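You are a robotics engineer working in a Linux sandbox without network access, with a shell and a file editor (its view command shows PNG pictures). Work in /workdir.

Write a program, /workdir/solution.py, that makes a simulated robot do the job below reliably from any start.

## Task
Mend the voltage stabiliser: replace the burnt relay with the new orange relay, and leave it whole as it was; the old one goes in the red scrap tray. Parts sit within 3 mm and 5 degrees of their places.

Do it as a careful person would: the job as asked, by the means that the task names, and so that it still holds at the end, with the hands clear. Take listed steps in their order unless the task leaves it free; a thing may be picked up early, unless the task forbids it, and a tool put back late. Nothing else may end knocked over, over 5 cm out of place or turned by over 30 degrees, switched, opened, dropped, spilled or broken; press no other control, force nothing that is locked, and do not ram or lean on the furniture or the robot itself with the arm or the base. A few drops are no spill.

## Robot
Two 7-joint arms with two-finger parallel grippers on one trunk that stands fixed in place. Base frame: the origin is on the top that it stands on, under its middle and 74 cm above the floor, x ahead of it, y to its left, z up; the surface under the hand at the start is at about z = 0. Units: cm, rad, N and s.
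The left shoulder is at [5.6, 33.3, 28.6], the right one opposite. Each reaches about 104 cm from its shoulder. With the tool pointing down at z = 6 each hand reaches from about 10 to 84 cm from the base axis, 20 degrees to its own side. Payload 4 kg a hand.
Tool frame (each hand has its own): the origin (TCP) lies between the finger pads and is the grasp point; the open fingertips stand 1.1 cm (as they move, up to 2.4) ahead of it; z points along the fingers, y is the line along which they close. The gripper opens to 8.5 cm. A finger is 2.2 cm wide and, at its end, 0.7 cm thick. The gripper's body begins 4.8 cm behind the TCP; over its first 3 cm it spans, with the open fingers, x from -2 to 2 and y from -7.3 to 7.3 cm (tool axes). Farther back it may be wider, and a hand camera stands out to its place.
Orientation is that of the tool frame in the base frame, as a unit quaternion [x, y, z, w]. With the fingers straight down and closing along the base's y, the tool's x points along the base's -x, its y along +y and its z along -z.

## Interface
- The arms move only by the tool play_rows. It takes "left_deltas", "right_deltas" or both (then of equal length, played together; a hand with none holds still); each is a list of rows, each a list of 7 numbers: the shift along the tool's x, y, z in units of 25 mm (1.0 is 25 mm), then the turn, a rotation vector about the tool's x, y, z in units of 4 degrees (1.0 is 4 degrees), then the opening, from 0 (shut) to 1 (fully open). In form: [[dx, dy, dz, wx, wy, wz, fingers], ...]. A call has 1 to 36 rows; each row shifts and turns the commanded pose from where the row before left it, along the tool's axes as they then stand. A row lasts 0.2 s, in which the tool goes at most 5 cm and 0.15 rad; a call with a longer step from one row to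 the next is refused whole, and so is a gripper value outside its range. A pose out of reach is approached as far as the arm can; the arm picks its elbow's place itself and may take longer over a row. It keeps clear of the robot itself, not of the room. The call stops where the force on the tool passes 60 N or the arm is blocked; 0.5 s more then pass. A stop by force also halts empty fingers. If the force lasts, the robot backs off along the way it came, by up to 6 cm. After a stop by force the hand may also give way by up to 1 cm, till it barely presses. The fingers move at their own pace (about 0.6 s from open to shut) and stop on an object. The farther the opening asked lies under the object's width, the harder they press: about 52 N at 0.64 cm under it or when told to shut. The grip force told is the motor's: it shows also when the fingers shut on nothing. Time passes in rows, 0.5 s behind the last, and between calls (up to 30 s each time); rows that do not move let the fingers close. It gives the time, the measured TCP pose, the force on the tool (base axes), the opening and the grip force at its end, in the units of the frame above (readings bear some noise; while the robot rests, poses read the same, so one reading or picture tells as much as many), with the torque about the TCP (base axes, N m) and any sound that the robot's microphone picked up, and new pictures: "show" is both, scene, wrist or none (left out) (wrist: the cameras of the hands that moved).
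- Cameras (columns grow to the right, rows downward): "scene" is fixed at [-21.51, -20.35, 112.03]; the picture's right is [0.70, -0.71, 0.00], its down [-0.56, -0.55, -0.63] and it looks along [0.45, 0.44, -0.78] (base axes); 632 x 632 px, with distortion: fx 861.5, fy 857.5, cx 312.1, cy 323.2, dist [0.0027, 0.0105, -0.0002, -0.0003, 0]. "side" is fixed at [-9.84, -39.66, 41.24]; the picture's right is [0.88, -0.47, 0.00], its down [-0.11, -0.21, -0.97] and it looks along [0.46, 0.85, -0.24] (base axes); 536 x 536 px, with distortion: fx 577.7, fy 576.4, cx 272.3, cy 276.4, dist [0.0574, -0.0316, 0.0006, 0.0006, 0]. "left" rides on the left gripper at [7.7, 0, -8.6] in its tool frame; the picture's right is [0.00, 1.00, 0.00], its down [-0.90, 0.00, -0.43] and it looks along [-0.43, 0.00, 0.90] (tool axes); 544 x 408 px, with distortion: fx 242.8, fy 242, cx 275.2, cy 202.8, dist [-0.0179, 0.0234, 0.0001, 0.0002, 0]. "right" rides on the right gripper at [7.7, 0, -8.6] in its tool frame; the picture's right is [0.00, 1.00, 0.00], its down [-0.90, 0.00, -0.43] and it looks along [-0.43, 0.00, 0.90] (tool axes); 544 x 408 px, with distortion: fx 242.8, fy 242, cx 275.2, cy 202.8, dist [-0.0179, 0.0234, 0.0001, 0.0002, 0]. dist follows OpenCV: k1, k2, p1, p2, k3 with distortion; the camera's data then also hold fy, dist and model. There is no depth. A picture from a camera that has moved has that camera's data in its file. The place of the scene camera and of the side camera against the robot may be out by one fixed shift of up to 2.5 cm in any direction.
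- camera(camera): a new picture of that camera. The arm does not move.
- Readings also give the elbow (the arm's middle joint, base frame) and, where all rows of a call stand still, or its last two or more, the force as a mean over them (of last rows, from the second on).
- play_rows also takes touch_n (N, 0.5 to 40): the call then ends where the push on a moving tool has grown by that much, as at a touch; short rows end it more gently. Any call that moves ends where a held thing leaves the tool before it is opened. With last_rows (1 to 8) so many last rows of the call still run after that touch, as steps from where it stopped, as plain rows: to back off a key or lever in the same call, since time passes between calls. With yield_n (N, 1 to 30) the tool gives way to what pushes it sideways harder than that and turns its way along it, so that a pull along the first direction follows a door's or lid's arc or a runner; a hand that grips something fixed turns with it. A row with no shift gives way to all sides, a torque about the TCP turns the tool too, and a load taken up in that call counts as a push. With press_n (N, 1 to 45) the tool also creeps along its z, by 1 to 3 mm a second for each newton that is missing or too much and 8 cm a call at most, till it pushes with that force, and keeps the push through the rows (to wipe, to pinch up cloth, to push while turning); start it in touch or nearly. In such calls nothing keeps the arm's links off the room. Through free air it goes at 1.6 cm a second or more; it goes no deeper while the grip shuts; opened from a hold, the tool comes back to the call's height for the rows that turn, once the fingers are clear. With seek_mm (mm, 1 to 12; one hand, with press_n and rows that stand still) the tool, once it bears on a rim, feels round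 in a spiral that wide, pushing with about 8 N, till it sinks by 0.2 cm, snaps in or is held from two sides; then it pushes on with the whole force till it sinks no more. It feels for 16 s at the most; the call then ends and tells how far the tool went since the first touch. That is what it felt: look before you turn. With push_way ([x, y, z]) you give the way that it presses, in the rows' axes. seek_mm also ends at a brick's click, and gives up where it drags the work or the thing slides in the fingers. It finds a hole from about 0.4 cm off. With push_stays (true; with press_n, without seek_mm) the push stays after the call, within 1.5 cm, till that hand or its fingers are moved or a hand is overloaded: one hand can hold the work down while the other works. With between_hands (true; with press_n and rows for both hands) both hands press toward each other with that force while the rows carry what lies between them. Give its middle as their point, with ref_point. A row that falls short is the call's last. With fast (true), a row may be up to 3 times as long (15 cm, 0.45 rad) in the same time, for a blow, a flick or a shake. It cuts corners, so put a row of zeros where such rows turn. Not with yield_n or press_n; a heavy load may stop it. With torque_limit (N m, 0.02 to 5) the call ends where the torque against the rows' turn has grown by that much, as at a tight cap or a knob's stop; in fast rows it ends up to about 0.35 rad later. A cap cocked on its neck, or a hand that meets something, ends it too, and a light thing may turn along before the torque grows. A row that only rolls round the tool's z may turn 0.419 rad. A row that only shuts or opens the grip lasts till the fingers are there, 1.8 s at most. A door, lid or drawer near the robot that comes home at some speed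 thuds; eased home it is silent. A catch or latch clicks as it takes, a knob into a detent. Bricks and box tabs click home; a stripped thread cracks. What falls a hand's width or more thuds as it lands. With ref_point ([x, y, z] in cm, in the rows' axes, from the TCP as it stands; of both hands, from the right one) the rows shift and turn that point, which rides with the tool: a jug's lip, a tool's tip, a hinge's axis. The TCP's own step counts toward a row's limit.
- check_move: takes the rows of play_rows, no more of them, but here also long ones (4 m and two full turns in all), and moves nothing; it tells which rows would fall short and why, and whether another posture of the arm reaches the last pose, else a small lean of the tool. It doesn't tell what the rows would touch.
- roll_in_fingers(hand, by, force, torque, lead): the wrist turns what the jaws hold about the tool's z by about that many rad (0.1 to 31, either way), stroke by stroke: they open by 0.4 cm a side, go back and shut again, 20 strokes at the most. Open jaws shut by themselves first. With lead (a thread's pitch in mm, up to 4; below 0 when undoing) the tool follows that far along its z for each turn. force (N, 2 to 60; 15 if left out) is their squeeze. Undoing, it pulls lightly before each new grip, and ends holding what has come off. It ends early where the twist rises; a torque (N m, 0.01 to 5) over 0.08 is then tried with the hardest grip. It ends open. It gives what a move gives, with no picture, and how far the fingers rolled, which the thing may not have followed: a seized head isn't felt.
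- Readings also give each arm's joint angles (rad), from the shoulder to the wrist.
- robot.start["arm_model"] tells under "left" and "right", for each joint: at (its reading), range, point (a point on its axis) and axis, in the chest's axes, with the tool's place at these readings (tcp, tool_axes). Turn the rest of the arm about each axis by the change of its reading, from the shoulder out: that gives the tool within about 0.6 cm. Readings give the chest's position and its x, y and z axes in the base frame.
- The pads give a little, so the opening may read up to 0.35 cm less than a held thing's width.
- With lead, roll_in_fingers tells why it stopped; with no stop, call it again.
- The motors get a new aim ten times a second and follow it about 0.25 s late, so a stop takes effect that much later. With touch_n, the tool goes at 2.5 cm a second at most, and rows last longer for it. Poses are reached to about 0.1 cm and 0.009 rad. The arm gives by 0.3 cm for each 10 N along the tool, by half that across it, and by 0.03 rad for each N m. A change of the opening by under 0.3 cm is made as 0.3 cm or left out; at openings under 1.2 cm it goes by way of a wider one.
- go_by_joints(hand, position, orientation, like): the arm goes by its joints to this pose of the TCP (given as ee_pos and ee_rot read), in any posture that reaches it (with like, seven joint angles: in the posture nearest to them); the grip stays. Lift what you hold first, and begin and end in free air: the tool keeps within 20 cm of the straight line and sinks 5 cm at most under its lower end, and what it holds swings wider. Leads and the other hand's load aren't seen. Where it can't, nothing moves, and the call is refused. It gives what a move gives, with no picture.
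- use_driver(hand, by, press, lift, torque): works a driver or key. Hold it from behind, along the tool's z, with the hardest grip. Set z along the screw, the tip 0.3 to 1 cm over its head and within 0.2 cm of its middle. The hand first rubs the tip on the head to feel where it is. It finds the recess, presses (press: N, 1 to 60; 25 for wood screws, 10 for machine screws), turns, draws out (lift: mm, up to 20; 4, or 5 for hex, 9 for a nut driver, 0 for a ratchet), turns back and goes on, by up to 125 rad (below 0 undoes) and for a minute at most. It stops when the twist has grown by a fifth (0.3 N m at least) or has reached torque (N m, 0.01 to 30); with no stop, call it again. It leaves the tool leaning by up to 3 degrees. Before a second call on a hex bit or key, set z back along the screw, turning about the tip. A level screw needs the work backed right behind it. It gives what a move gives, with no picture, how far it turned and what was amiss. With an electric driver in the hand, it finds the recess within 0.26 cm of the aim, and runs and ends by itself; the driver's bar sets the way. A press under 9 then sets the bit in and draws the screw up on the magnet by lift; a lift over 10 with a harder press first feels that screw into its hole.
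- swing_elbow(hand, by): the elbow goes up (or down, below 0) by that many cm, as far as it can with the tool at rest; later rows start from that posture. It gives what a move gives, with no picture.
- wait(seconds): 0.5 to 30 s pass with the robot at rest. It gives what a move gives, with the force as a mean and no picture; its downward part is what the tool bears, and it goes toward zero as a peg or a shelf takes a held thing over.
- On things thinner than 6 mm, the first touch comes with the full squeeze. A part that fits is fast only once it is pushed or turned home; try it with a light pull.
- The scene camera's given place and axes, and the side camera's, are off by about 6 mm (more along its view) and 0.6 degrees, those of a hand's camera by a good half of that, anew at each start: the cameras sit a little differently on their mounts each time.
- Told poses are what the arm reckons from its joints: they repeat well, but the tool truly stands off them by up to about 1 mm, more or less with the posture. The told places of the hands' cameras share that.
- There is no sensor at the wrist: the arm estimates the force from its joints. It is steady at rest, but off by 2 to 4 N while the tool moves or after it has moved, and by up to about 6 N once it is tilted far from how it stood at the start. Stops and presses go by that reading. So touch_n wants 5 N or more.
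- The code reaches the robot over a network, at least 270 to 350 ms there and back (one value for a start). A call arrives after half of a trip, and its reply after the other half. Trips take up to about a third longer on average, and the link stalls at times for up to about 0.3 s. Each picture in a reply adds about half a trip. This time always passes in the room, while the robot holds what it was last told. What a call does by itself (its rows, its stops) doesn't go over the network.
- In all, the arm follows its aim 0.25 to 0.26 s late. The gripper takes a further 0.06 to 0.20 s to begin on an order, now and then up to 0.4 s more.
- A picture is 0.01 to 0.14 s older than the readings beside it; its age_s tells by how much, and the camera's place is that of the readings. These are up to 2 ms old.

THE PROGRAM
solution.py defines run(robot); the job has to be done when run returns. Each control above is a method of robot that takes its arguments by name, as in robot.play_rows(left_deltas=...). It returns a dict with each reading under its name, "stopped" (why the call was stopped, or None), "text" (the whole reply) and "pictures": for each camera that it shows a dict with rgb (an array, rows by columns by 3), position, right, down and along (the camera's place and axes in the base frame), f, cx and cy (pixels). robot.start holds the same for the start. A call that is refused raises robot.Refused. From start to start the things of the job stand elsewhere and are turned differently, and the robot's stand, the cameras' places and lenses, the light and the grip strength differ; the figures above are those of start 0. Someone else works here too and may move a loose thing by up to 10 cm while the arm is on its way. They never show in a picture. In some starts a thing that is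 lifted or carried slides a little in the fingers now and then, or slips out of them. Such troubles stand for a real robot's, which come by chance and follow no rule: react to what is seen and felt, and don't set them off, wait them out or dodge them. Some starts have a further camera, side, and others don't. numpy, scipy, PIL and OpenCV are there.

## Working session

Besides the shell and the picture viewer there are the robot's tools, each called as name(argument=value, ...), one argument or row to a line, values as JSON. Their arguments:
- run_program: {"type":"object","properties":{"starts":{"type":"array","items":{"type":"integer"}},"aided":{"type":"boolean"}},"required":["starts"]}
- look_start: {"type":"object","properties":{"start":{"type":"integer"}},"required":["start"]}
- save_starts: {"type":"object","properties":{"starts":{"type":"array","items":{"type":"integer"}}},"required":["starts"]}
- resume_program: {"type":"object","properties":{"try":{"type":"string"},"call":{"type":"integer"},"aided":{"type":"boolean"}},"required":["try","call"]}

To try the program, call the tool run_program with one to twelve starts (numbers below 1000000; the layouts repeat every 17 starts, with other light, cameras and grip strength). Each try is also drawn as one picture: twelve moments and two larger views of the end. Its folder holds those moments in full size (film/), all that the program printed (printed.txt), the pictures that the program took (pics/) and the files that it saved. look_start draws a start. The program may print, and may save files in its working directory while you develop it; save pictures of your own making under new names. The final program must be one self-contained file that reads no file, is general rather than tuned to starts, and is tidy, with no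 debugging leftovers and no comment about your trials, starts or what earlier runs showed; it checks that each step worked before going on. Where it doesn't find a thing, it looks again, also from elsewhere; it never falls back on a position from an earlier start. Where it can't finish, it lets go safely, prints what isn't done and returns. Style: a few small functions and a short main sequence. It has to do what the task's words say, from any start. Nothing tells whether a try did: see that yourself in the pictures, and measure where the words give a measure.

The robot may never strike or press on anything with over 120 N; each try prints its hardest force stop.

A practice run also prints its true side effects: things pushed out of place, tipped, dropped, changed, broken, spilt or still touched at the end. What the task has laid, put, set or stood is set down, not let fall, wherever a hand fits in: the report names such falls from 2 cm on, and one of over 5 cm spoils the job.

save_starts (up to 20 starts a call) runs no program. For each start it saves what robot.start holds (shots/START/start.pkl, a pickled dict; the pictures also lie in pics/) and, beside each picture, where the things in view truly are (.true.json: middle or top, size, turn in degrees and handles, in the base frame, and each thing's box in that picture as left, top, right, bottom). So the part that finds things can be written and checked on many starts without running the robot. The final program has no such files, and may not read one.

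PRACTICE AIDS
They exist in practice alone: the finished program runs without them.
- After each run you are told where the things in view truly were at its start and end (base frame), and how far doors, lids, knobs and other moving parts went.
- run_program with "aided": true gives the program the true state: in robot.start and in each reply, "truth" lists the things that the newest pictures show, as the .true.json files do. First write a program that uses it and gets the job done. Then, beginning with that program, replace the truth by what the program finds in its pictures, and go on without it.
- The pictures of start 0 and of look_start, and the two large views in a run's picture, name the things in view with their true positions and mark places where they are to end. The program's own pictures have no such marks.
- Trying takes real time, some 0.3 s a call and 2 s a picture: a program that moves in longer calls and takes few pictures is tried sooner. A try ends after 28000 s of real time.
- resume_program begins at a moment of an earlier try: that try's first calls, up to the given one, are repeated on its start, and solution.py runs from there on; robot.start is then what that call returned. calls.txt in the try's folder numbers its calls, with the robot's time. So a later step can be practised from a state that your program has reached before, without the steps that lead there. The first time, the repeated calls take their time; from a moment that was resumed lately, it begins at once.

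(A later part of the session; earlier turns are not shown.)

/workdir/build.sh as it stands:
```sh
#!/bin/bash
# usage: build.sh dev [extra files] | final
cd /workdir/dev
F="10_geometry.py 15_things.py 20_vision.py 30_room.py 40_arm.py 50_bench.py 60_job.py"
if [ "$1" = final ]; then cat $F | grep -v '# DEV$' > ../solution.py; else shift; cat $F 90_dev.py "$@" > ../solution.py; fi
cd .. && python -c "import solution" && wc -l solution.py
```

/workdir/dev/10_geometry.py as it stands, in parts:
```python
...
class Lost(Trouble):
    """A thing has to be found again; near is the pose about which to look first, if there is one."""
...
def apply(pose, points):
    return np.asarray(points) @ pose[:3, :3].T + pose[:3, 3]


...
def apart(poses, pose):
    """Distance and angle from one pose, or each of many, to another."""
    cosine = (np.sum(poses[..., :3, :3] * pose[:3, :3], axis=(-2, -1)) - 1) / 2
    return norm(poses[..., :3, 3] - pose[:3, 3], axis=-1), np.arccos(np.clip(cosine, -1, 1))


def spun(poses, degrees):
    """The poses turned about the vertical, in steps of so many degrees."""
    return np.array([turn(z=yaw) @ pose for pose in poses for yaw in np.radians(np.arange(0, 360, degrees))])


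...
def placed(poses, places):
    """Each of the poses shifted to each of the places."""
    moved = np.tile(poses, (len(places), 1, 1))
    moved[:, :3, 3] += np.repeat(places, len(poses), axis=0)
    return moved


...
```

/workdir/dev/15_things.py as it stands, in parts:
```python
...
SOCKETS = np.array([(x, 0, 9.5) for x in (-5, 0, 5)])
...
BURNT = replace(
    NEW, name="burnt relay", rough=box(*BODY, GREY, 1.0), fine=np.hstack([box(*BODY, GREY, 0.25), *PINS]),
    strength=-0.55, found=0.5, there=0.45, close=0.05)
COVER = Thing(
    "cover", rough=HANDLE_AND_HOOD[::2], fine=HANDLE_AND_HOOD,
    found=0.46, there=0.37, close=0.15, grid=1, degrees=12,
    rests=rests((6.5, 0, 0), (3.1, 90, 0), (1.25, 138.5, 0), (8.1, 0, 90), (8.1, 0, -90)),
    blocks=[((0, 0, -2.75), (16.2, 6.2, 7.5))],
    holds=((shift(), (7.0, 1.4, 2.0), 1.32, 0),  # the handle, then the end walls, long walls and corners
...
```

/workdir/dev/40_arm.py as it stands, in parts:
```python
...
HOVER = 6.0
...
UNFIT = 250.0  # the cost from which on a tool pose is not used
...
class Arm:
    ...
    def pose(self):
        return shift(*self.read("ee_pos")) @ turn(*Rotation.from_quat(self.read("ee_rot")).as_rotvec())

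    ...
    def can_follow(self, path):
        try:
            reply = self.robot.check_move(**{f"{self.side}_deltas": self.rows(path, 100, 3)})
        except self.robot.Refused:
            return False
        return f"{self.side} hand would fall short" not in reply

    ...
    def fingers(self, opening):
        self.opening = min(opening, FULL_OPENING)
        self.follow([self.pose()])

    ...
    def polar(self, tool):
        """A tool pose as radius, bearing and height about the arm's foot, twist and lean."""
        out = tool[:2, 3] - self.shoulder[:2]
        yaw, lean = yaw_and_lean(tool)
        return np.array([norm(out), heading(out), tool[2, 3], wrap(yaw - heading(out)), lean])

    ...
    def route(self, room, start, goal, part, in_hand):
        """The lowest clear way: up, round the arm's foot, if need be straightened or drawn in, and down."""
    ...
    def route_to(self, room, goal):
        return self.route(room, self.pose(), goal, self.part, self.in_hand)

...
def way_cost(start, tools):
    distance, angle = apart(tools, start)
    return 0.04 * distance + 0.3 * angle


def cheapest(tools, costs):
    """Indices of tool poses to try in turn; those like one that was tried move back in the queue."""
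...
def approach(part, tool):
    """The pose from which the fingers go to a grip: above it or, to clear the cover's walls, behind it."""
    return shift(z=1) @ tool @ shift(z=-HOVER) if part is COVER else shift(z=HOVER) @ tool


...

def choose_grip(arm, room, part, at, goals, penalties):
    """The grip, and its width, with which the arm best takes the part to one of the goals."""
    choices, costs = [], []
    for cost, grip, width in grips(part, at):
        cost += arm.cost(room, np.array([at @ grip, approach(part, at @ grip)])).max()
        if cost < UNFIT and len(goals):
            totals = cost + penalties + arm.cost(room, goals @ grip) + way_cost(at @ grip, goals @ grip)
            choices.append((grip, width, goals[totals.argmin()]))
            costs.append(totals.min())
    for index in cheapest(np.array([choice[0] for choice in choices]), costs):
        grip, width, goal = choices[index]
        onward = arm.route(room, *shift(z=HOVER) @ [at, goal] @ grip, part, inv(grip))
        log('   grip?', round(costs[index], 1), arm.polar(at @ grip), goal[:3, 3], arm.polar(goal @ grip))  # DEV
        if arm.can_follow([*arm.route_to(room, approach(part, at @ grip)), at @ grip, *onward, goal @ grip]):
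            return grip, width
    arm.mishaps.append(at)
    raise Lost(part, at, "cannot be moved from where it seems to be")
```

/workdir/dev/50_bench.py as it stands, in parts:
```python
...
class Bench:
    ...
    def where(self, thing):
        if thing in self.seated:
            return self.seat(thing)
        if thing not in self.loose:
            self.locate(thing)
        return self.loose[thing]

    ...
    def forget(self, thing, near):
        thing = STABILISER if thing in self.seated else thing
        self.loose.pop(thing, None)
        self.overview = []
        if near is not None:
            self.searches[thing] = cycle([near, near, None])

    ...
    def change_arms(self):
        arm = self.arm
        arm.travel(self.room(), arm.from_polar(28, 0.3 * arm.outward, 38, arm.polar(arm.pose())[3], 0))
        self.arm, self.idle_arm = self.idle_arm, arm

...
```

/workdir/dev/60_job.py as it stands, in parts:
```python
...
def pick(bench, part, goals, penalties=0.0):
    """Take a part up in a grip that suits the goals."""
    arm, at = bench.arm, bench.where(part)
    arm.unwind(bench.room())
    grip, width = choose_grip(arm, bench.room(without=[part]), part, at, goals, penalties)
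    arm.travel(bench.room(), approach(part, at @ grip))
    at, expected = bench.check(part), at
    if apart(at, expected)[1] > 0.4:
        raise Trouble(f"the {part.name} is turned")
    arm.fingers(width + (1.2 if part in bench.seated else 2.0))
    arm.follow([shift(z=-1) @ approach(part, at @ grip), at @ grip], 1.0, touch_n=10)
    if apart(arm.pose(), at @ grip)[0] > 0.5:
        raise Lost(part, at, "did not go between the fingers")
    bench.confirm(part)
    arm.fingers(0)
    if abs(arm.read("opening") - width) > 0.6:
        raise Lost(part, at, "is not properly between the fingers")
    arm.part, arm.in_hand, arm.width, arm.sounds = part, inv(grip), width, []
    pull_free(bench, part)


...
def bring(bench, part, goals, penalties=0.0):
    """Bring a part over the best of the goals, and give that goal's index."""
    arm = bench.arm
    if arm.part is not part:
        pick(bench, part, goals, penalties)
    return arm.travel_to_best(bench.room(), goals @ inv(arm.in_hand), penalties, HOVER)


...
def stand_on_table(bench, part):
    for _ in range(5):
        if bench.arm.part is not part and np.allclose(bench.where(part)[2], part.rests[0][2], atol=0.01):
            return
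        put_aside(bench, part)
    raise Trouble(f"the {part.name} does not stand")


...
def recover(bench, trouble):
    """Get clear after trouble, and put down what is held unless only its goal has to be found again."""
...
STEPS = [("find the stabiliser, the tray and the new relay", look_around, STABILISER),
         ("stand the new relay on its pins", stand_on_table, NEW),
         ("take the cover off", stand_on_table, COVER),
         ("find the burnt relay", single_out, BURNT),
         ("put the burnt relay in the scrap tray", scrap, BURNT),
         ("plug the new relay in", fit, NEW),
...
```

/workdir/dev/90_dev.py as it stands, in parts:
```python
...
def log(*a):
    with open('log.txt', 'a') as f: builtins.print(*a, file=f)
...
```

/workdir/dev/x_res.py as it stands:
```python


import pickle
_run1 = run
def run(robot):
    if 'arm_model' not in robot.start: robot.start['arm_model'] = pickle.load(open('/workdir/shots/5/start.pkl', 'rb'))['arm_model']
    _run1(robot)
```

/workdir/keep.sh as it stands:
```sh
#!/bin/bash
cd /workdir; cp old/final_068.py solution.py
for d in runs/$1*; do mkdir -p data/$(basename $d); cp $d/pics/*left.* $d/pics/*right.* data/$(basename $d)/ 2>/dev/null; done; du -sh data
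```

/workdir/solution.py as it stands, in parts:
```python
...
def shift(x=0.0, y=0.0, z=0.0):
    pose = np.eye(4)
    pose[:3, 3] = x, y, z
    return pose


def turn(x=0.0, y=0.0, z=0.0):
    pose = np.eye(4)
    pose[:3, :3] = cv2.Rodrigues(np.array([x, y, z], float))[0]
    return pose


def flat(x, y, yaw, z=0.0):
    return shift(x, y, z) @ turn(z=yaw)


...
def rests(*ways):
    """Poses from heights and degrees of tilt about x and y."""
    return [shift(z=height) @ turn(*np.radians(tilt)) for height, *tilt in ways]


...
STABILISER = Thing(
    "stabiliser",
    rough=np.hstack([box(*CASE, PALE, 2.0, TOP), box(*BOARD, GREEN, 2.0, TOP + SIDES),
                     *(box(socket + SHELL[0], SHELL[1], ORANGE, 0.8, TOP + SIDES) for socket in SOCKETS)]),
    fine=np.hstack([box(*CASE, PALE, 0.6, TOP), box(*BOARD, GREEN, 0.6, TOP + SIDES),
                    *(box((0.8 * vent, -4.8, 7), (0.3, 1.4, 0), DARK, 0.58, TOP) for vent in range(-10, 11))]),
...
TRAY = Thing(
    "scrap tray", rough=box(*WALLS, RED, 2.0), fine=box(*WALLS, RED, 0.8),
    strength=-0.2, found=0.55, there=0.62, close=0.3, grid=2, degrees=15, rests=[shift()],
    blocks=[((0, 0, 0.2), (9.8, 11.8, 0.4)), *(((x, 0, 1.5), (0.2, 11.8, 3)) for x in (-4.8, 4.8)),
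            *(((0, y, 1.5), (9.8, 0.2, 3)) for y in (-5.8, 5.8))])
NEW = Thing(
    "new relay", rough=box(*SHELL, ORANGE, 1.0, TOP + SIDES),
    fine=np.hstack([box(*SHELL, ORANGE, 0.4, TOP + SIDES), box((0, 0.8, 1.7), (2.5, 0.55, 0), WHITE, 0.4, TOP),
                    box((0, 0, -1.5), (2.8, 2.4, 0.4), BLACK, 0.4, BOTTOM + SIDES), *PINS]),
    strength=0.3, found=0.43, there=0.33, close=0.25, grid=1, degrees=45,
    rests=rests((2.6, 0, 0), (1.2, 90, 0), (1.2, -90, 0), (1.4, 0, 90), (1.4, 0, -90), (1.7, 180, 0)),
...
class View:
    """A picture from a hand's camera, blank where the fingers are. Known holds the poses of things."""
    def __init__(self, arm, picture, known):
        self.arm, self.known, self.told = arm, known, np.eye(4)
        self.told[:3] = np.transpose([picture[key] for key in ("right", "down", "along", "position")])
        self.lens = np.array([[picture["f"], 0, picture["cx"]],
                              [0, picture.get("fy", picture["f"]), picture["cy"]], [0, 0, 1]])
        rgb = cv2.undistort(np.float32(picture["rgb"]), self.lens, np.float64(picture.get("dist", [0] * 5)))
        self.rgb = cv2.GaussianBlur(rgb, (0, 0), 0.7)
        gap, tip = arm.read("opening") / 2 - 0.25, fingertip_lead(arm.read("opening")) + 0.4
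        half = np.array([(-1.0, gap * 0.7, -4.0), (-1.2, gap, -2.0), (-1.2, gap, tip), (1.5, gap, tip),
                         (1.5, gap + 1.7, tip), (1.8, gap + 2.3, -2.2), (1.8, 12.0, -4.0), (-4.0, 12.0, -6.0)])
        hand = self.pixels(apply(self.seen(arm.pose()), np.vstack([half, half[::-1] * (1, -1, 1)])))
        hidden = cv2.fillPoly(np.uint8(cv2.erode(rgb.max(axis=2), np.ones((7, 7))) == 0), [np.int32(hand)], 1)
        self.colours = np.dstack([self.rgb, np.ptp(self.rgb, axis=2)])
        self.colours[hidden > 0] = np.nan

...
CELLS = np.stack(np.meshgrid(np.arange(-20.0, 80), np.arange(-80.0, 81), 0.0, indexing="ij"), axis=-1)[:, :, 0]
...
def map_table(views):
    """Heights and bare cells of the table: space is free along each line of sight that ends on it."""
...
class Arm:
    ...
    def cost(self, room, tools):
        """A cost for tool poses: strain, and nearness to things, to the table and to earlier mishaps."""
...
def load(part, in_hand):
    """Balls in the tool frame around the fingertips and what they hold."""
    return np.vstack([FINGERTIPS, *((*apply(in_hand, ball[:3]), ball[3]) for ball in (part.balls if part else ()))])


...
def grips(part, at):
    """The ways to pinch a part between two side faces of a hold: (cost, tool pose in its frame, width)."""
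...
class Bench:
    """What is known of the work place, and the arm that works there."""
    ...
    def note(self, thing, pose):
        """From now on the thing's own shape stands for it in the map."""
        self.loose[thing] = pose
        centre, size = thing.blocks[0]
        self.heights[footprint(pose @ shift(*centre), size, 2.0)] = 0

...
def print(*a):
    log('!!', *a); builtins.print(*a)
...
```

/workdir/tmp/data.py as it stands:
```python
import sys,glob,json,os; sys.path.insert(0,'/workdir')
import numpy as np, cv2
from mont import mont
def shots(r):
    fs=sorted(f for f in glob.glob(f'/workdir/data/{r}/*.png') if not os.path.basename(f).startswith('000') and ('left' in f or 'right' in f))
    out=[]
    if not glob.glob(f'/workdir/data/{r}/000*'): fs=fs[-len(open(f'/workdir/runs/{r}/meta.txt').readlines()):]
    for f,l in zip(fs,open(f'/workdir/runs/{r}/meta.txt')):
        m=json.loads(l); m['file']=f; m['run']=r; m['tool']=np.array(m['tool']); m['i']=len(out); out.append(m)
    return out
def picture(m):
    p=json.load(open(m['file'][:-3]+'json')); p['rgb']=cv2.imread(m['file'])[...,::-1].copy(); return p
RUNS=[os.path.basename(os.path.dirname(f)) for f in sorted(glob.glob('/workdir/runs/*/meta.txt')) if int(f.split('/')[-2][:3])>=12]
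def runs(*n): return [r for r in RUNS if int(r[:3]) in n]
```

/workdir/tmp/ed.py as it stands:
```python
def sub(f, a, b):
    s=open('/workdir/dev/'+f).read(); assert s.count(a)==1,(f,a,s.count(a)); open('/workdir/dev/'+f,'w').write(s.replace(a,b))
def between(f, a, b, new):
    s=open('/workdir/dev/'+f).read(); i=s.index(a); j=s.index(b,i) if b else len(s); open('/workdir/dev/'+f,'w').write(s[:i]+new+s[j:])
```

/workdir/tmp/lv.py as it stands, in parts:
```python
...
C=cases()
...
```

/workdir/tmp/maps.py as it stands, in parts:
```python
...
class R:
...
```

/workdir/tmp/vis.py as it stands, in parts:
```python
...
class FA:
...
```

resume_program(
  try="068_start504",
  call=219,
)

```text
start 504: the program crashed; ended at 473 s after 4 calls; force stops 0; side effects: none; picture: runs/069_start504/film.png
truly, at the start (base frame, cm): voltage stabiliser middle [20.0, 27.8, 3.9], turned -98.0 degrees; orange relay middle [20.7, 32.7, 9.1], turned 82.0 degrees; orange relay middle [19.2, 22.8, 9.1], turned 82.0 degrees; orange relay middle [32.4, 17.5, 1.2], turned -2.0 degrees; clear cover middle [20.0, 27.8, 10.8], turned -98.0 degrees; burnt relay middle [20.0, 27.8, 9.1], turned 82.0 degrees; red scrap tray top [23.3, 45.0, 0.4], turned 90.0 degrees; orange pack cover middle [41.3, -10.5, 6.6], turned -90.0 degrees; leaflet middle [49.3, 26.4, 13.3], turned -97.0 degrees; relay block middle [21.8, 9.0, 0.8], turned -90.0 degrees; cell holder middle [31.3, -10.5, 0.9], turned -90.0 degrees; yellow banana plug middle [35.7, 63.2, 0.6], turned 90.0 degrees; red scrap tray middle [23.3, 45.0, 1.5], turned -90.0 degrees; cell holder middle [21.8, -10.5, 0.9], turned -90.0 degrees; yellow banana plug middle [35.7, 68.4, 0.6], turned 90.0 degrees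; yellow banana lead middle [23.4, 65.8, 0.3]
truly, at the end (base frame, cm): voltage stabiliser middle [19.9, 27.7, 3.9], turned -99.0 degrees; orange relay middle [20.6, 32.7, 9.1], turned 81.0 degrees; orange relay middle [19.1, 22.8, 9.1], turned 81.0 degrees; orange relay middle [2.3, 24.0, 1.2], turned -84.0 degrees; clear cover middle [31.9, 30.0, 3.8], turned -106.0 degrees; burnt relay middle [23.6, 44.9, 2.6], turned -180.0 degrees; red scrap tray top [23.3, 45.0, 0.4], turned 90.0 degrees; relay block middle [21.8, 9.0, 0.8], turned -90.0 degrees; red scrap tray middle [23.3, 45.0, 1.5], turned -90.0 degrees; teal cell middle [26.6, -40.8, 3.8], turned -60.0 degrees; teal cell middle [26.6, -45.0, 3.8], turned 80.0 degrees; teal cell middle [26.6, -49.2, 3.8], turned 10.0 degrees; teal cell middle [22.0, -40.8, 3.8], turned 160.0 degrees; teal cell middle [22.0, -45.0, 3.8], turned 90.0 degrees; green contact board middle [36.0, -45.0, 2.1], turned -90.0 degrees; cell block middle [24.3, -45.0, 1.2], turned -90.0 degrees
start [ 2.29 23.26  8.82] [10.43 -1.93  8.82  0.46 -0.43] [ 1.57  0.39 -0.13  2.53 -0.07  0.65 -0.16] [-0.1, -0.2, 1.1] None taken
left hand would fall short: row 6 (row 6: joint 4 at its end (1 is at the shoulder); short by 1.0 cm and 0.0 rad; no clear posture reaches the last pose from here; it does with the tool turned by [0.017, -0.244, -0.105] rad about the base axes)
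down [ 2.23 23.04  3.81] [10.66 -1.93  3.81  0.45 -0.45] [ 0.87  1.38 -1.5   2.53  1.07  1.25 -1.79] [-0.1, -1.1, 2.1] None time: 472.1
Traceback (most recent call last):
  File "solution.py", line 1279, in run
    arm.look({})
    ~~~~~~~~^^^^
  File "solution.py", line 1247, in _look
    with open('meta.txt', 'a') as o: builtins.print(json.dumps(dict(tag=' '.join(tags), side=self.side, tool=self.pose().tolist(), opening=self.read('opening'), mount=self.mount_error.tolist(), known=KNOWN, loose={t.name: p.tolist() for t, p in BENCH[0].loose.items()}, held=self.part and (self.pose() @ self.in_hand).tolist())), file=o)
                                                                                                                                                                                                                                                     ^^^^^^^^^^^^^^
AttributeError: 'NoneType' object has no attribute 'loose'
```

```bash
cd /workdir; cp old/final_068.py solution.py; cd tmp; cat > mc.py <<'E'
from maps import *
from multiprocessing import Pool
np.set_printoptions(precision=2,suppress=True,linewidth=200)
st=R.start
def told(p):
    T=np.eye(4); T[:3]=np.transpose([p[k] for k in("right","down","along","position")]); return T
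T0=shift(*st['left_ee_pos'])@turn(*Rotation.from_quat(st['left_ee_rot']).as_rotvec())
MOUNT=inv(T0)@told(st['pictures']['left'])
LAY={504:(20,27.8,82,23.3,45),501:(22.1,35.3,84,23.3,55),508:(22.5,19.8,97,28.3,40),509:(28.6,28.2,95,28.3,45),511:(36,22.4,96,28.3,40),502:(27.6,36.4,123,23.3,55)}
def bench(k):
    A=FA(); x,y,d,tx,ty=LAY[k]; C=flat(x,y,np.radians(d))
    fs=sorted(glob.glob(f'/workdir/data/068_start{k}/*left.png'))[1:]
    def V(f):
        m=dict(file=f,opening=8.5,tool=told(json.load(open(f[:-3]+'json')))@inv(MOUNT)); A.m=m
        return View(A,picture(m),{})
    b=Bench(R()); b.arm,b.idle_arm=b.idle_arm,b.arm
    h,b.bare=map_table([V(f) for f in fs[:5]]); b.heights=np.minimum(b.heights,h); b.note(STABILISER,C); b.note(TRAY,flat(tx,ty,np.pi/2)); b.seated=set()
    return b
def one(k):
    b=bench(k); rng=np.random.default_rng(k); C=b.loose[STABILISER]
    b.heights[norm(CELLS[...,:2]-{504:(32.4,17.5),501:(29.9,21.2),508:(10.8,12.1),509:(40.3,19.5),511:(22.7,26.3),502:(29.2,19.2)}[k],axis=-1)<4]=0
    room=b.room(); out=[]
    while len(out)<500:
        p=C[:2,3]+(0,-6)+rng.normal(size=2)*11
        i,j=np.int32(np.round(p-CELLS[0,0,:2]))
        if not 1<i<98 or (room.heights[i-1:i+2,j-1:j+2]>1).any(): continue
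        at=flat(*p,rng.uniform(0,6.3))@NEW.rests[1]; G=list(grips(NEW,at)); c=np.array([g[0] for g in G]); H=np.array([g[1] for g in G]); r=[]
        for sk in (0,-.25,.25,-.5,.5):
            T=at@turn(*sk*at[2,:3])@H
            r.append((c+np.maximum(b.arm.cost(room,T),b.arm.cost(room,shift(z=6)@T))).min())
        out.append((*p,r[0],min(r)))
    o=np.array(out); im=[]
    for col in (2,3):
        m=cv2.resize(np.uint8(255-room.heights.clip(0,27)*8)[::-1,::-1],None,fx=5,fy=5,interpolation=0); m=cv2.cvtColor(m,cv2.COLOR_GRAY2BGR)
        for q in o: cv2.circle(m,(int((80-q[1])*5),int((79-q[0])*5)),2,(0,170,0) if q[col]<60 else (0,200,255) if q[col]<120 else (0,0,255),-1)
        im.append(m[100:460,90:440])
    return o,im
if __name__=='__main__':
    with Pool(2) as p: O=p.map(one,LAY)
    for k,(o,im) in zip(LAY,O): print(k,[[(o[:,c]>t).mean() for t in (60,120,250)] for c in (2,3)])
    cv2.imwrite('m.png',np.vstack([np.hstack([x[1][c] for x in O[:5]]) for c in (0,1)]))
E
time python mc.py | sed 's/np.float64//g'
```

```text
504 [[(0.246), (0.074), (0.026)], [(0.082), (0.026), (0.006)]]
501 [[(0.204), (0.086), (0.04)], [(0.098), (0.038), (0.028)]]
508 [[(0.234), (0.104), (0.04)], [(0.11), (0.044), (0.018)]]
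509 [[(0.208), (0.092), (0.018)], [(0.118), (0.034), (0.006)]]
511 [[(0.216), (0.102), (0.054)], [(0.132), (0.066), (0.048)]]
502 [[(0.274), (0.116), (0.03)], [(0.146), (0.042), (0.004)]]
real	0m22.824s
user	0m43.668s
sys	0m0.339s
```

View /workdir/tmp/m.png

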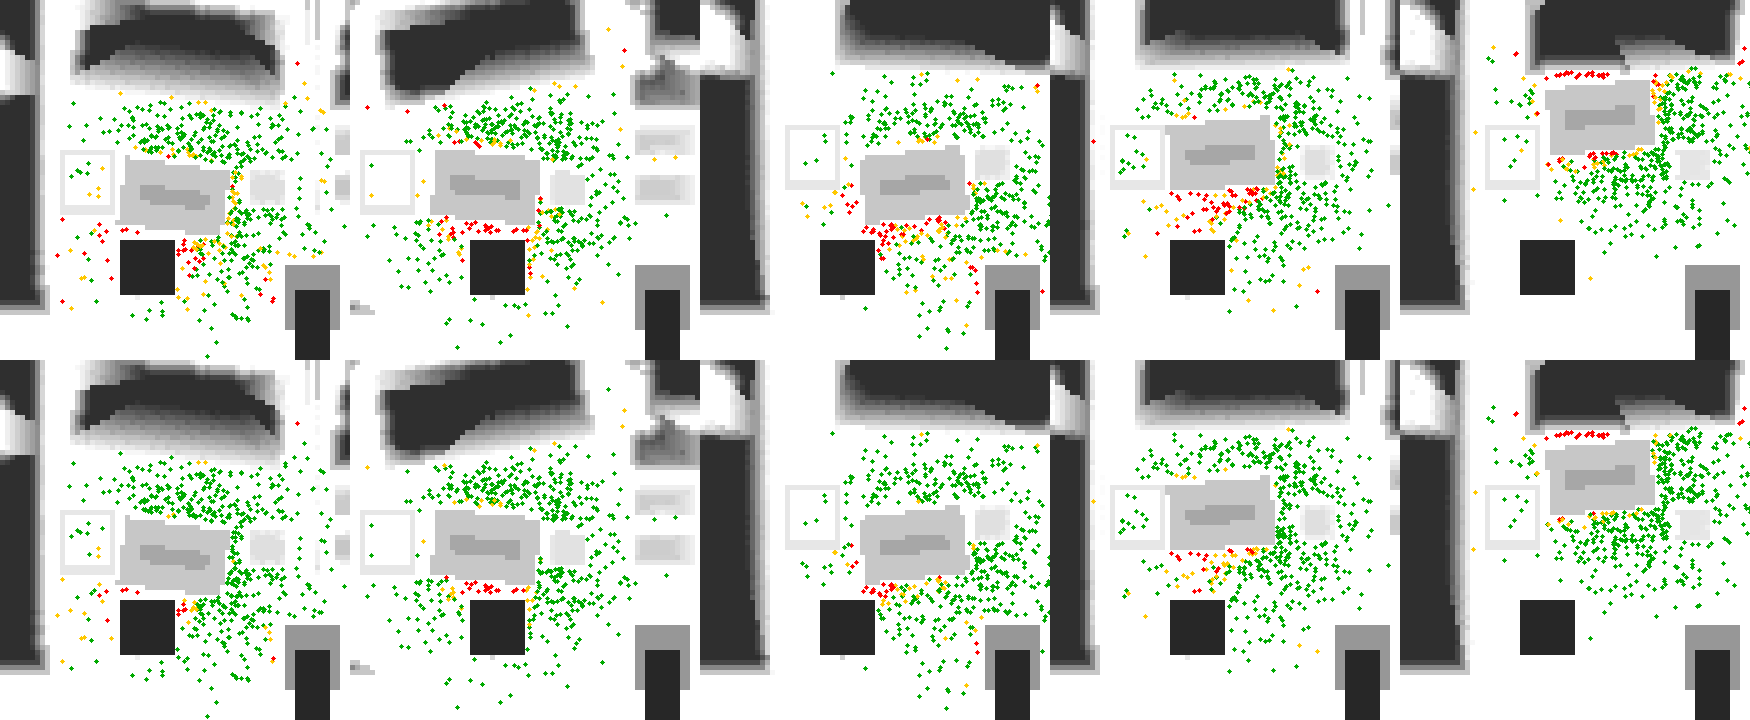

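```bash
cd /workdir/tmp; python - <<'E'
from ed import *
between('40_arm.py','def choose_grip(','    arm.mishaps.append(at)','''def choose_grip(arm, room, part, at, goals, penalties):
    """How the arm best takes the part to one of the goals: the grip, the part's pose in the hand, its width.

    After a mishap, a relay that lies may also be pinched askew: the closing fingers then turn it square.
    """
    skews = np.linspace(-0.5, 0.5, 5) if arm.mishaps and part is not COVER and at[2, 2] < 0.5 else [0]
    choices, costs = [], []
    for cost, square, width in grips(part, at):
        options = np.array([turn(*skew * at[2, :3]) @ square for skew in skews])
        cost += 60 * np.abs(skews) + np.maximum(arm.cost(room, at @ options), arm.cost(room, approach(part, at @ options)))
        if cost.min() < UNFIT and len(goals):
            totals = cost.min() + penalties + arm.cost(room, goals @ square) + way_cost(at @ square, goals @ square)
            choices.append((options[cost.argmin()], square, width, goals[totals.argmin()]))
            costs.append(totals.min())
    for index in cheapest(np.array([choice[0] for choice in choices]), costs):
        grip, square, width, goal = choices[index]
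        start, end = at @ grip, goal @ square
        onward = arm.route(room, *shift(z=HOVER) @ [start, end], part, inv(square))
        log('   grip?', round(costs[index], 1), arm.polar(start), 'skew', apart(grip, square)[1].round(2), width, goal[:3, 3], arm.polar(end))  # DEV
        if arm.can_follow([*arm.route_to(room, approach(part, start)), start, *onward, end]):
            return grip, inv(square), width
''')
sub('40_arm.py','''        options = np.array([turn(*skew * at[2, :3]) @ square for skew in skews])
        cost += 60 * np.abs(skews) + np.maximum(arm.cost(room, at @ options), arm.cost(room, approach(part, at @ options)))
''','''        starts, ends = at @ [turn(*skew * at[2, :3]) for skew in skews] @ square, goals @ square
        cost += 60 * np.abs(skews) + np.maximum(arm.cost(room, starts), arm.cost(room, approach(part, starts)))
''')
sub('40_arm.py','''            totals = cost.min() + penalties + arm.cost(room, goals @ square) + way_cost(at @ square, goals @ square)
            choices.append((options[cost.argmin()], square, width, goals[totals.argmin()]))
''','''            totals = cost.min() + penalties + arm.cost(room, ends) + way_cost(at @ square, ends)
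            choices.append((starts[cost.argmin()], ends[totals.argmin()], inv(square), width))
''')
sub('40_arm.py','''        grip, square, width, goal = choices[index]
        start, end = at @ grip, goal @ square
        onward = arm.route(room, *shift(z=HOVER) @ [start, end], part, inv(square))
''','''        start, end, in_hand, width = choices[index]
        onward = arm.route(room, *shift(z=HOVER) @ [start, end], part, in_hand)
''')
sub('40_arm.py',"apart(grip, square)[1].round(2), width, goal[:3, 3]","apart(start @ in_hand, at)[1].round(2), width, end[:3, 3]")
sub('40_arm.py','return grip, inv(square), width','return inv(at) @ start, in_hand, width')
sub('60_job.py','grip, width = choose_grip','grip, in_hand, width = choose_grip')
sub('60_job.py','part, inv(grip), width, []','part, in_hand, width, []')
E
cd ..; sed -n '/^def choose_grip/,$p' dev/40_arm.py; cat > dev/x_504.py <<'E'


def _mid(bench, work):
    bench.change_arms(); bench.where(STABILISER); bench.where(TRAY)
    bench.seated = set(); bench.seats[NEW] = shift(*SOCKETS[1]); bench.loose[BURNT] = flat(23.6, 44.9, np.pi, 3.0)
    bench.note(COVER, flat(31.9, 30, np.radians(74), 6.5)); bench.arm.mishaps.append(shift(20, 20, 18))
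    bench.forget(NEW, flat(10, 20, 0, 16))
STEPS[:] = [("mid", _mid, STABILISER), *STEPS[-2:]]
E
./build.sh dev x_504.py x_res.py
```

```text
def choose_grip(arm, room, part, at, goals, penalties):
    """How the arm best takes the part to one of the goals: the grip, the part's pose in the hand, its width.

    After a mishap, a relay that lies may also be pinched askew: the closing fingers then turn it square.
    """
    skews = np.linspace(-0.5, 0.5, 5) if arm.mishaps and part is not COVER and at[2, 2] < 0.5 else [0]
    choices, costs = [], []
    for cost, square, width in grips(part, at):
        starts, ends = at @ [turn(*skew * at[2, :3]) for skew in skews] @ square, goals @ square
        cost += 60 * np.abs(skews) + np.maximum(arm.cost(room, starts), arm.cost(room, approach(part, starts)))
        if cost.min() < UNFIT and len(goals):
            totals = cost.min() + penalties + arm.cost(room, ends) + way_cost(at @ square, ends)
            choices.append((starts[cost.argmin()], ends[totals.argmin()], inv(square), width))
            costs.append(totals.min())
    for index in cheapest(np.array([choice[0] for choice in choices]), costs):
        start, end, in_hand, width = choices[index]
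        onward = arm.route(room, *shift(z=HOVER) @ [start, end], part, in_hand)
        log('   grip?', round(costs[index], 1), arm.polar(start), 'skew', apart(start @ in_hand, at)[1].round(2), width, end[:3, 3], arm.polar(end))  # DEV
        if arm.can_follow([*arm.route_to(room, approach(part, start)), start, *onward, end]):
            return inv(at) @ start, in_hand, width
    arm.mishaps.append(at)
    raise Lost(part, at, "cannot be moved from where it seems to be")


1286 solution.py
```

resume_program(
  try="068_start504",
  call=111,
  aided=true,
)

```text
start 504: the program ran to its end; ended at 607 s after 138 calls; force stops 0; side effects: none; picture: runs/070_start504/film.png
truly, at the start (base frame, cm): voltage stabiliser middle [20.0, 27.8, 3.9], turned -98.0 degrees; orange relay middle [20.7, 32.7, 9.1], turned 82.0 degrees; orange relay middle [19.2, 22.8, 9.1], turned 82.0 degrees; orange relay middle [32.4, 17.5, 1.2], turned -2.0 degrees; clear cover middle [20.0, 27.8, 10.8], turned -98.0 degrees; burnt relay middle [20.0, 27.8, 9.1], turned 82.0 degrees; red scrap tray top [23.3, 45.0, 0.4], turned 90.0 degrees; orange pack cover middle [41.3, -10.5, 6.6], turned -90.0 degrees; leaflet middle [49.3, 26.4, 13.3], turned -97.0 degrees; relay block middle [21.8, 9.0, 0.8], turned -90.0 degrees; cell holder middle [31.3, -10.5, 0.9], turned -90.0 degrees; yellow banana plug middle [35.7, 63.2, 0.6], turned 90.0 degrees; red scrap tray middle [23.3, 45.0, 1.5], turned -90.0 degrees; cell holder middle [21.8, -10.5, 0.9], turned -90.0 degrees; yellow banana plug middle [35.7, 68.4, 0.6], turned 90.0 degrees; yellow banana lead middle [23.4, 65.8, 0.3]
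truly, at the end (base frame, cm): voltage stabiliser middle [19.9, 27.7, 3.9], turned -99.0 degrees; orange relay middle [20.6, 32.7, 9.1], turned 81.0 degrees; orange relay middle [19.1, 22.8, 9.1], turned 81.0 degrees; orange relay middle [19.9, 27.7, 9.1], turned 81.0 degrees; clear cover middle [19.9, 27.7, 10.8], turned -99.0 degrees; burnt relay middle [23.6, 44.9, 2.6], turned -180.0 degrees; red scrap tray top [23.3, 45.0, 0.4], turned 90.0 degrees; relay block middle [21.8, 9.0, 0.8], turned -90.0 degrees; teal cell middle [26.6, -40.8, 3.8], turned -60.0 degrees; teal cell middle [26.6, -45.0, 3.8], turned 80.0 degrees; red scrap tray middle [23.3, 45.0, 1.5], turned -90.0 degrees; teal cell middle [26.6, -49.2, 3.8], turned 10.0 degrees; teal cell middle [22.0, -40.8, 3.8], turned 160.0 degrees; teal cell middle [22.0, -45.0, 3.8], turned 90.0 degrees; leaflet middle [49.3, 26.4, 13.3], turned -97.0 degrees; green contact board middle [36.0, -45.0, 2.1], turned -90.0 degrees
The stabiliser is mended.
```

```bash
cd /workdir; ./keep.sh 070; grep -v "guess" runs/070_start504/log.txt | cut -c1-200 | head -70
```

```text
470M	data
== _mid stabiliser t 283.6 cpu 0
   mount [0.35 0.03 0.02] [-0.2  -0.25  0.34]
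inspect #6 stabiliser 0.98 [19.87 27.76  0.  ] err [-0.03  0.06  0.  ] yaw -179.7 tilt 0/0
   unwound [ 1.77 -0.74  1.83  1.95  0.2   1.44  2.13] [ 0.8  -0.01  0.2   1.89  0.    0.36  0.  ]
inspect #8 scrap tray 0.88 [23.2  45.06  0.  ] err [-0.1   0.06  0.  ] yaw 179.9 tilt 0/0
== fit new relay t 378.6 cpu 26
inspect #13 new relay 0.87 [ 1.7  24.01  1.2 ] err [-0.18  0.04  0.  ] yaw -0.9 tilt 90/90
   grip? 45.9 [10.5  -2.09  2.81 -0.96 -0.7 ] skew 0.0 2.8 [28.86 10.86  3.55] [31.83 -0.77  3.55  1.55  0.87]
   grip? 50.6 [10.59 -2.11  2.65  2.2   0.87] skew 0.0 2.8 [12.38  4.6   3.71] [29.12 -1.35  3.71  0.04 -0.7 ]
   grip? 47.4 [10.55 -2.1   2.74 -0.95 -0.79] skew 0.0 2.8 [12.77  4.67  3.64] [29.14 -1.34  3.64 -2.85  0.79]
   grip? 51.1 [10.55 -2.1   2.74  2.19  0.79] skew 0.0 2.8 [12.4   4.51  3.64] [29.21 -1.35  3.64  0.04 -0.79]
   grip? 52.4 [10.61 -2.11  2.55  2.2   0.96] skew 0.0 2.8 [12.35 -3.3   3.75] [36.86 -1.4   3.75  0.09 -0.61]
   grip? 53.2 [10.6  -2.07  2.85 -0.73 -0.61] skew 0.25 2.8 [28.83 10.83  3.45] [31.83 -0.77  3.45  1.56  0.96]
   grip? 54.4 [10.63 -2.11  2.43  2.2   1.05] skew 0.0 2.8 [12.32 -5.19  3.78] [38.71 -1.41  3.78  0.1  -0.52]
   grip? 62.4 [10.5  -2.09  2.81  2.18  0.7 ] skew 0.0 2.8 [28.86 10.86  3.55] [31.83 -0.77  3.55 -1.59 -0.87]
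   grip? 67.1 [10.61 -2.05  2.88 -0.5  -0.52] skew 0.5 2.8 [ 6.81 -9.19  3.33] [42.21 -1.55  3.33  2.34  1.05]
   grip? 69.8 [10.59 -2.11  2.65 -0.95 -0.87] skew 0.0 2.8 [12.73  4.74  3.71] [29.06 -1.34  3.71 -2.85  0.7 ]
   grip? 73.6 [10.6  -2.07  2.85  2.41  0.61] skew 0.25 2.8 [31.58  9.27  2.85] [34.9  -0.75  2.85  1.8   0.61]
check #14 new relay 0.95 [ 1.88 23.9   1.2 ] err [ 0.01 -0.05  0.  ] yaw 0.8 tilt 90/90
confirm #15 new relay 0.81 [ 1.88 23.9   1.2 ] err [ 0.01 -0.05  0.  ] yaw 0.8 tilt 90/90
   set [ 0.04 -0.03  0.39]
check #16 new relay 0.96 [32.18  9.93  1.2 ] err [-0.  0.  0.] yaw 0.1 tilt 90/90
   grip? 21.2 [35.12 -0.75  2.74  1.8   0.79] skew 0.0 2.8 [12.4   4.51  3.64] [29.21 -1.35  3.64  0.04 -0.79]
check #17 new relay 0.83 [32.21  9.97  1.2 ] err [0.02 0.04 0.  ] yaw 0.1 tilt 90/90
confirm #18 new relay 0.87 [32.21  9.97  1.2 ] err [0.02 0.04 0.  ] yaw 0.1 tilt 90/90
   set [-0.01 -0.04  0.03]
check #19 new relay 0.76 [11.68  6.51  2.6 ] err [-0.32  0.11 -0.03] yaw -0.6 tilt 0/0
   grip? 20.7 [27.08 -1.34  3.81  1.59 -0.52] skew 0.0 2.4 [19.78 27.18 10.71] [14.96 -0.4  10.71 -1.32 -0.52]
check #20 new relay 0.61 [11.9   6.26  2.6 ] err [-0.1  -0.14 -0.03] yaw 0.0 tilt 0/0
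confirm #21 new relay 0.67 [11.9   6.26  2.6 ] err [-0.1  -0.14 -0.03] yaw 0.0 tilt 0/0
   held #22 new relay 0 [19.78 27.8  15.49] err [-0.12  0.1   0.26] yaw -0.2 tilt 0/3
check #22 stabiliser 0.9 [19.64 27.83  0.  ] err [-0.26  0.13  0.  ] yaw -179.9 tilt 0/0
   held #23 new relay 0 [19.62 27.78 11.71] err [-0.08  0.09  0.28] yaw -0.2 tilt 0/3
confirm #23 stabiliser 0.51 [19.64 27.83  0.  ] err [-0.26  0.13  0.  ] yaw -179.9 tilt 0/0
   touch [ 0.15 -0.06  0.93] ['']
   pressed [ 0.15 -0.01  0.27] ['', 'snap']
   eased [0.16 0.   0.26] [5.3, -1.4, 0.9]
== fit cover t 566.4 cpu 50
   grip? 3.7 [26.   -0.14  8.45 -1.71 -0.44] skew 0.0 1.4 [19.56 27.32 15.45] [14.71 -0.4  15.45 -1.33 -0.44]
check #24 cover 0.7 [31.69 30.11  6.5 ] err [-0.21  0.11  0.  ] yaw 179.2 tilt 0/0
confirm #25 cover 0.59 [31.69 30.11  6.5 ] err [-0.21  0.11  0.  ] yaw 179.2 tilt 0/0
   held #26 cover 0 [19.57 27.91 19.43] err [-0.04  0.01  0.03] yaw -180.0 tilt 0/0
check #26 stabiliser 0.77 [19.67 27.8   0.  ] err [-0.23  0.1   0.  ] yaw -179.8 tilt 0/0
   held #27 cover 0 [19.71 27.79 15.74] err [-0.09  0.08  0.14] yaw -179.9 tilt 0/0
confirm #27 stabiliser 0.56 [19.67 27.8   0.  ] err [-0.23  0.1   0.  ] yaw -179.8 tilt 0/0
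   touch [0.12 0.02 0.19] ['']
   pressed [ 0.13 -0.02  0.07] ['', 'snap']
   eased [ 0.13 -0.02  0.07] [1.1, -2.6, 2.5]
!! The stabiliser is mended.
```

```bash
cd /workdir; cat > dev/x_rel.py <<'E'


# DEV harness: lets the new relay fall beside the case, to practise the recovery
RNG = [None]
def _drop(bench, part):
    arm, rng = bench.arm, RNG[0]
    if arm.part is not part: stand_on_table(bench, part)
    C = bench.where(STABILISER)
    for _ in range(99):
        p = rng.uniform(-1, 1, 2) * (13, 9.5); q = apply(C, (*p, 0))
        if (abs(p[0]) > 11 or abs(p[1]) > 7.3) and q[1] < C[1, 3] + 3 and q[0] < C[0, 3] + 5 and norm(q[:2] - arm.shoulder[:2]) > 11: break
    goals = placed(spun([shift(z=7)], 30), [q])
    bring(bench, part, goals)
    near = arm.pose() @ arm.in_hand; arm.part = None; arm.fingers(4); log('DROP'); SEEN.clear()
    recover(bench, Lost(part, near, 'dropped'))
STEPS[2:] = [("drop", _drop, NEW), STEPS[1]] * 4
_run = run
def run(robot):
    RNG[0] = np.random.default_rng(int(robot.start['pictures']['left']['f'] * 1000) + 1)
    _run(robot)
SEEN = []
def print(*a):
    log('!!', *a)
    if SEEN[-2:] != [a, a]: builtins.print(*a)
    SEEN.append(a)
    if len(SEEN) > 8: raise SystemError('practice cut short')
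E
./build.sh dev x_rel.py
```

```text
1297 solution.py
```

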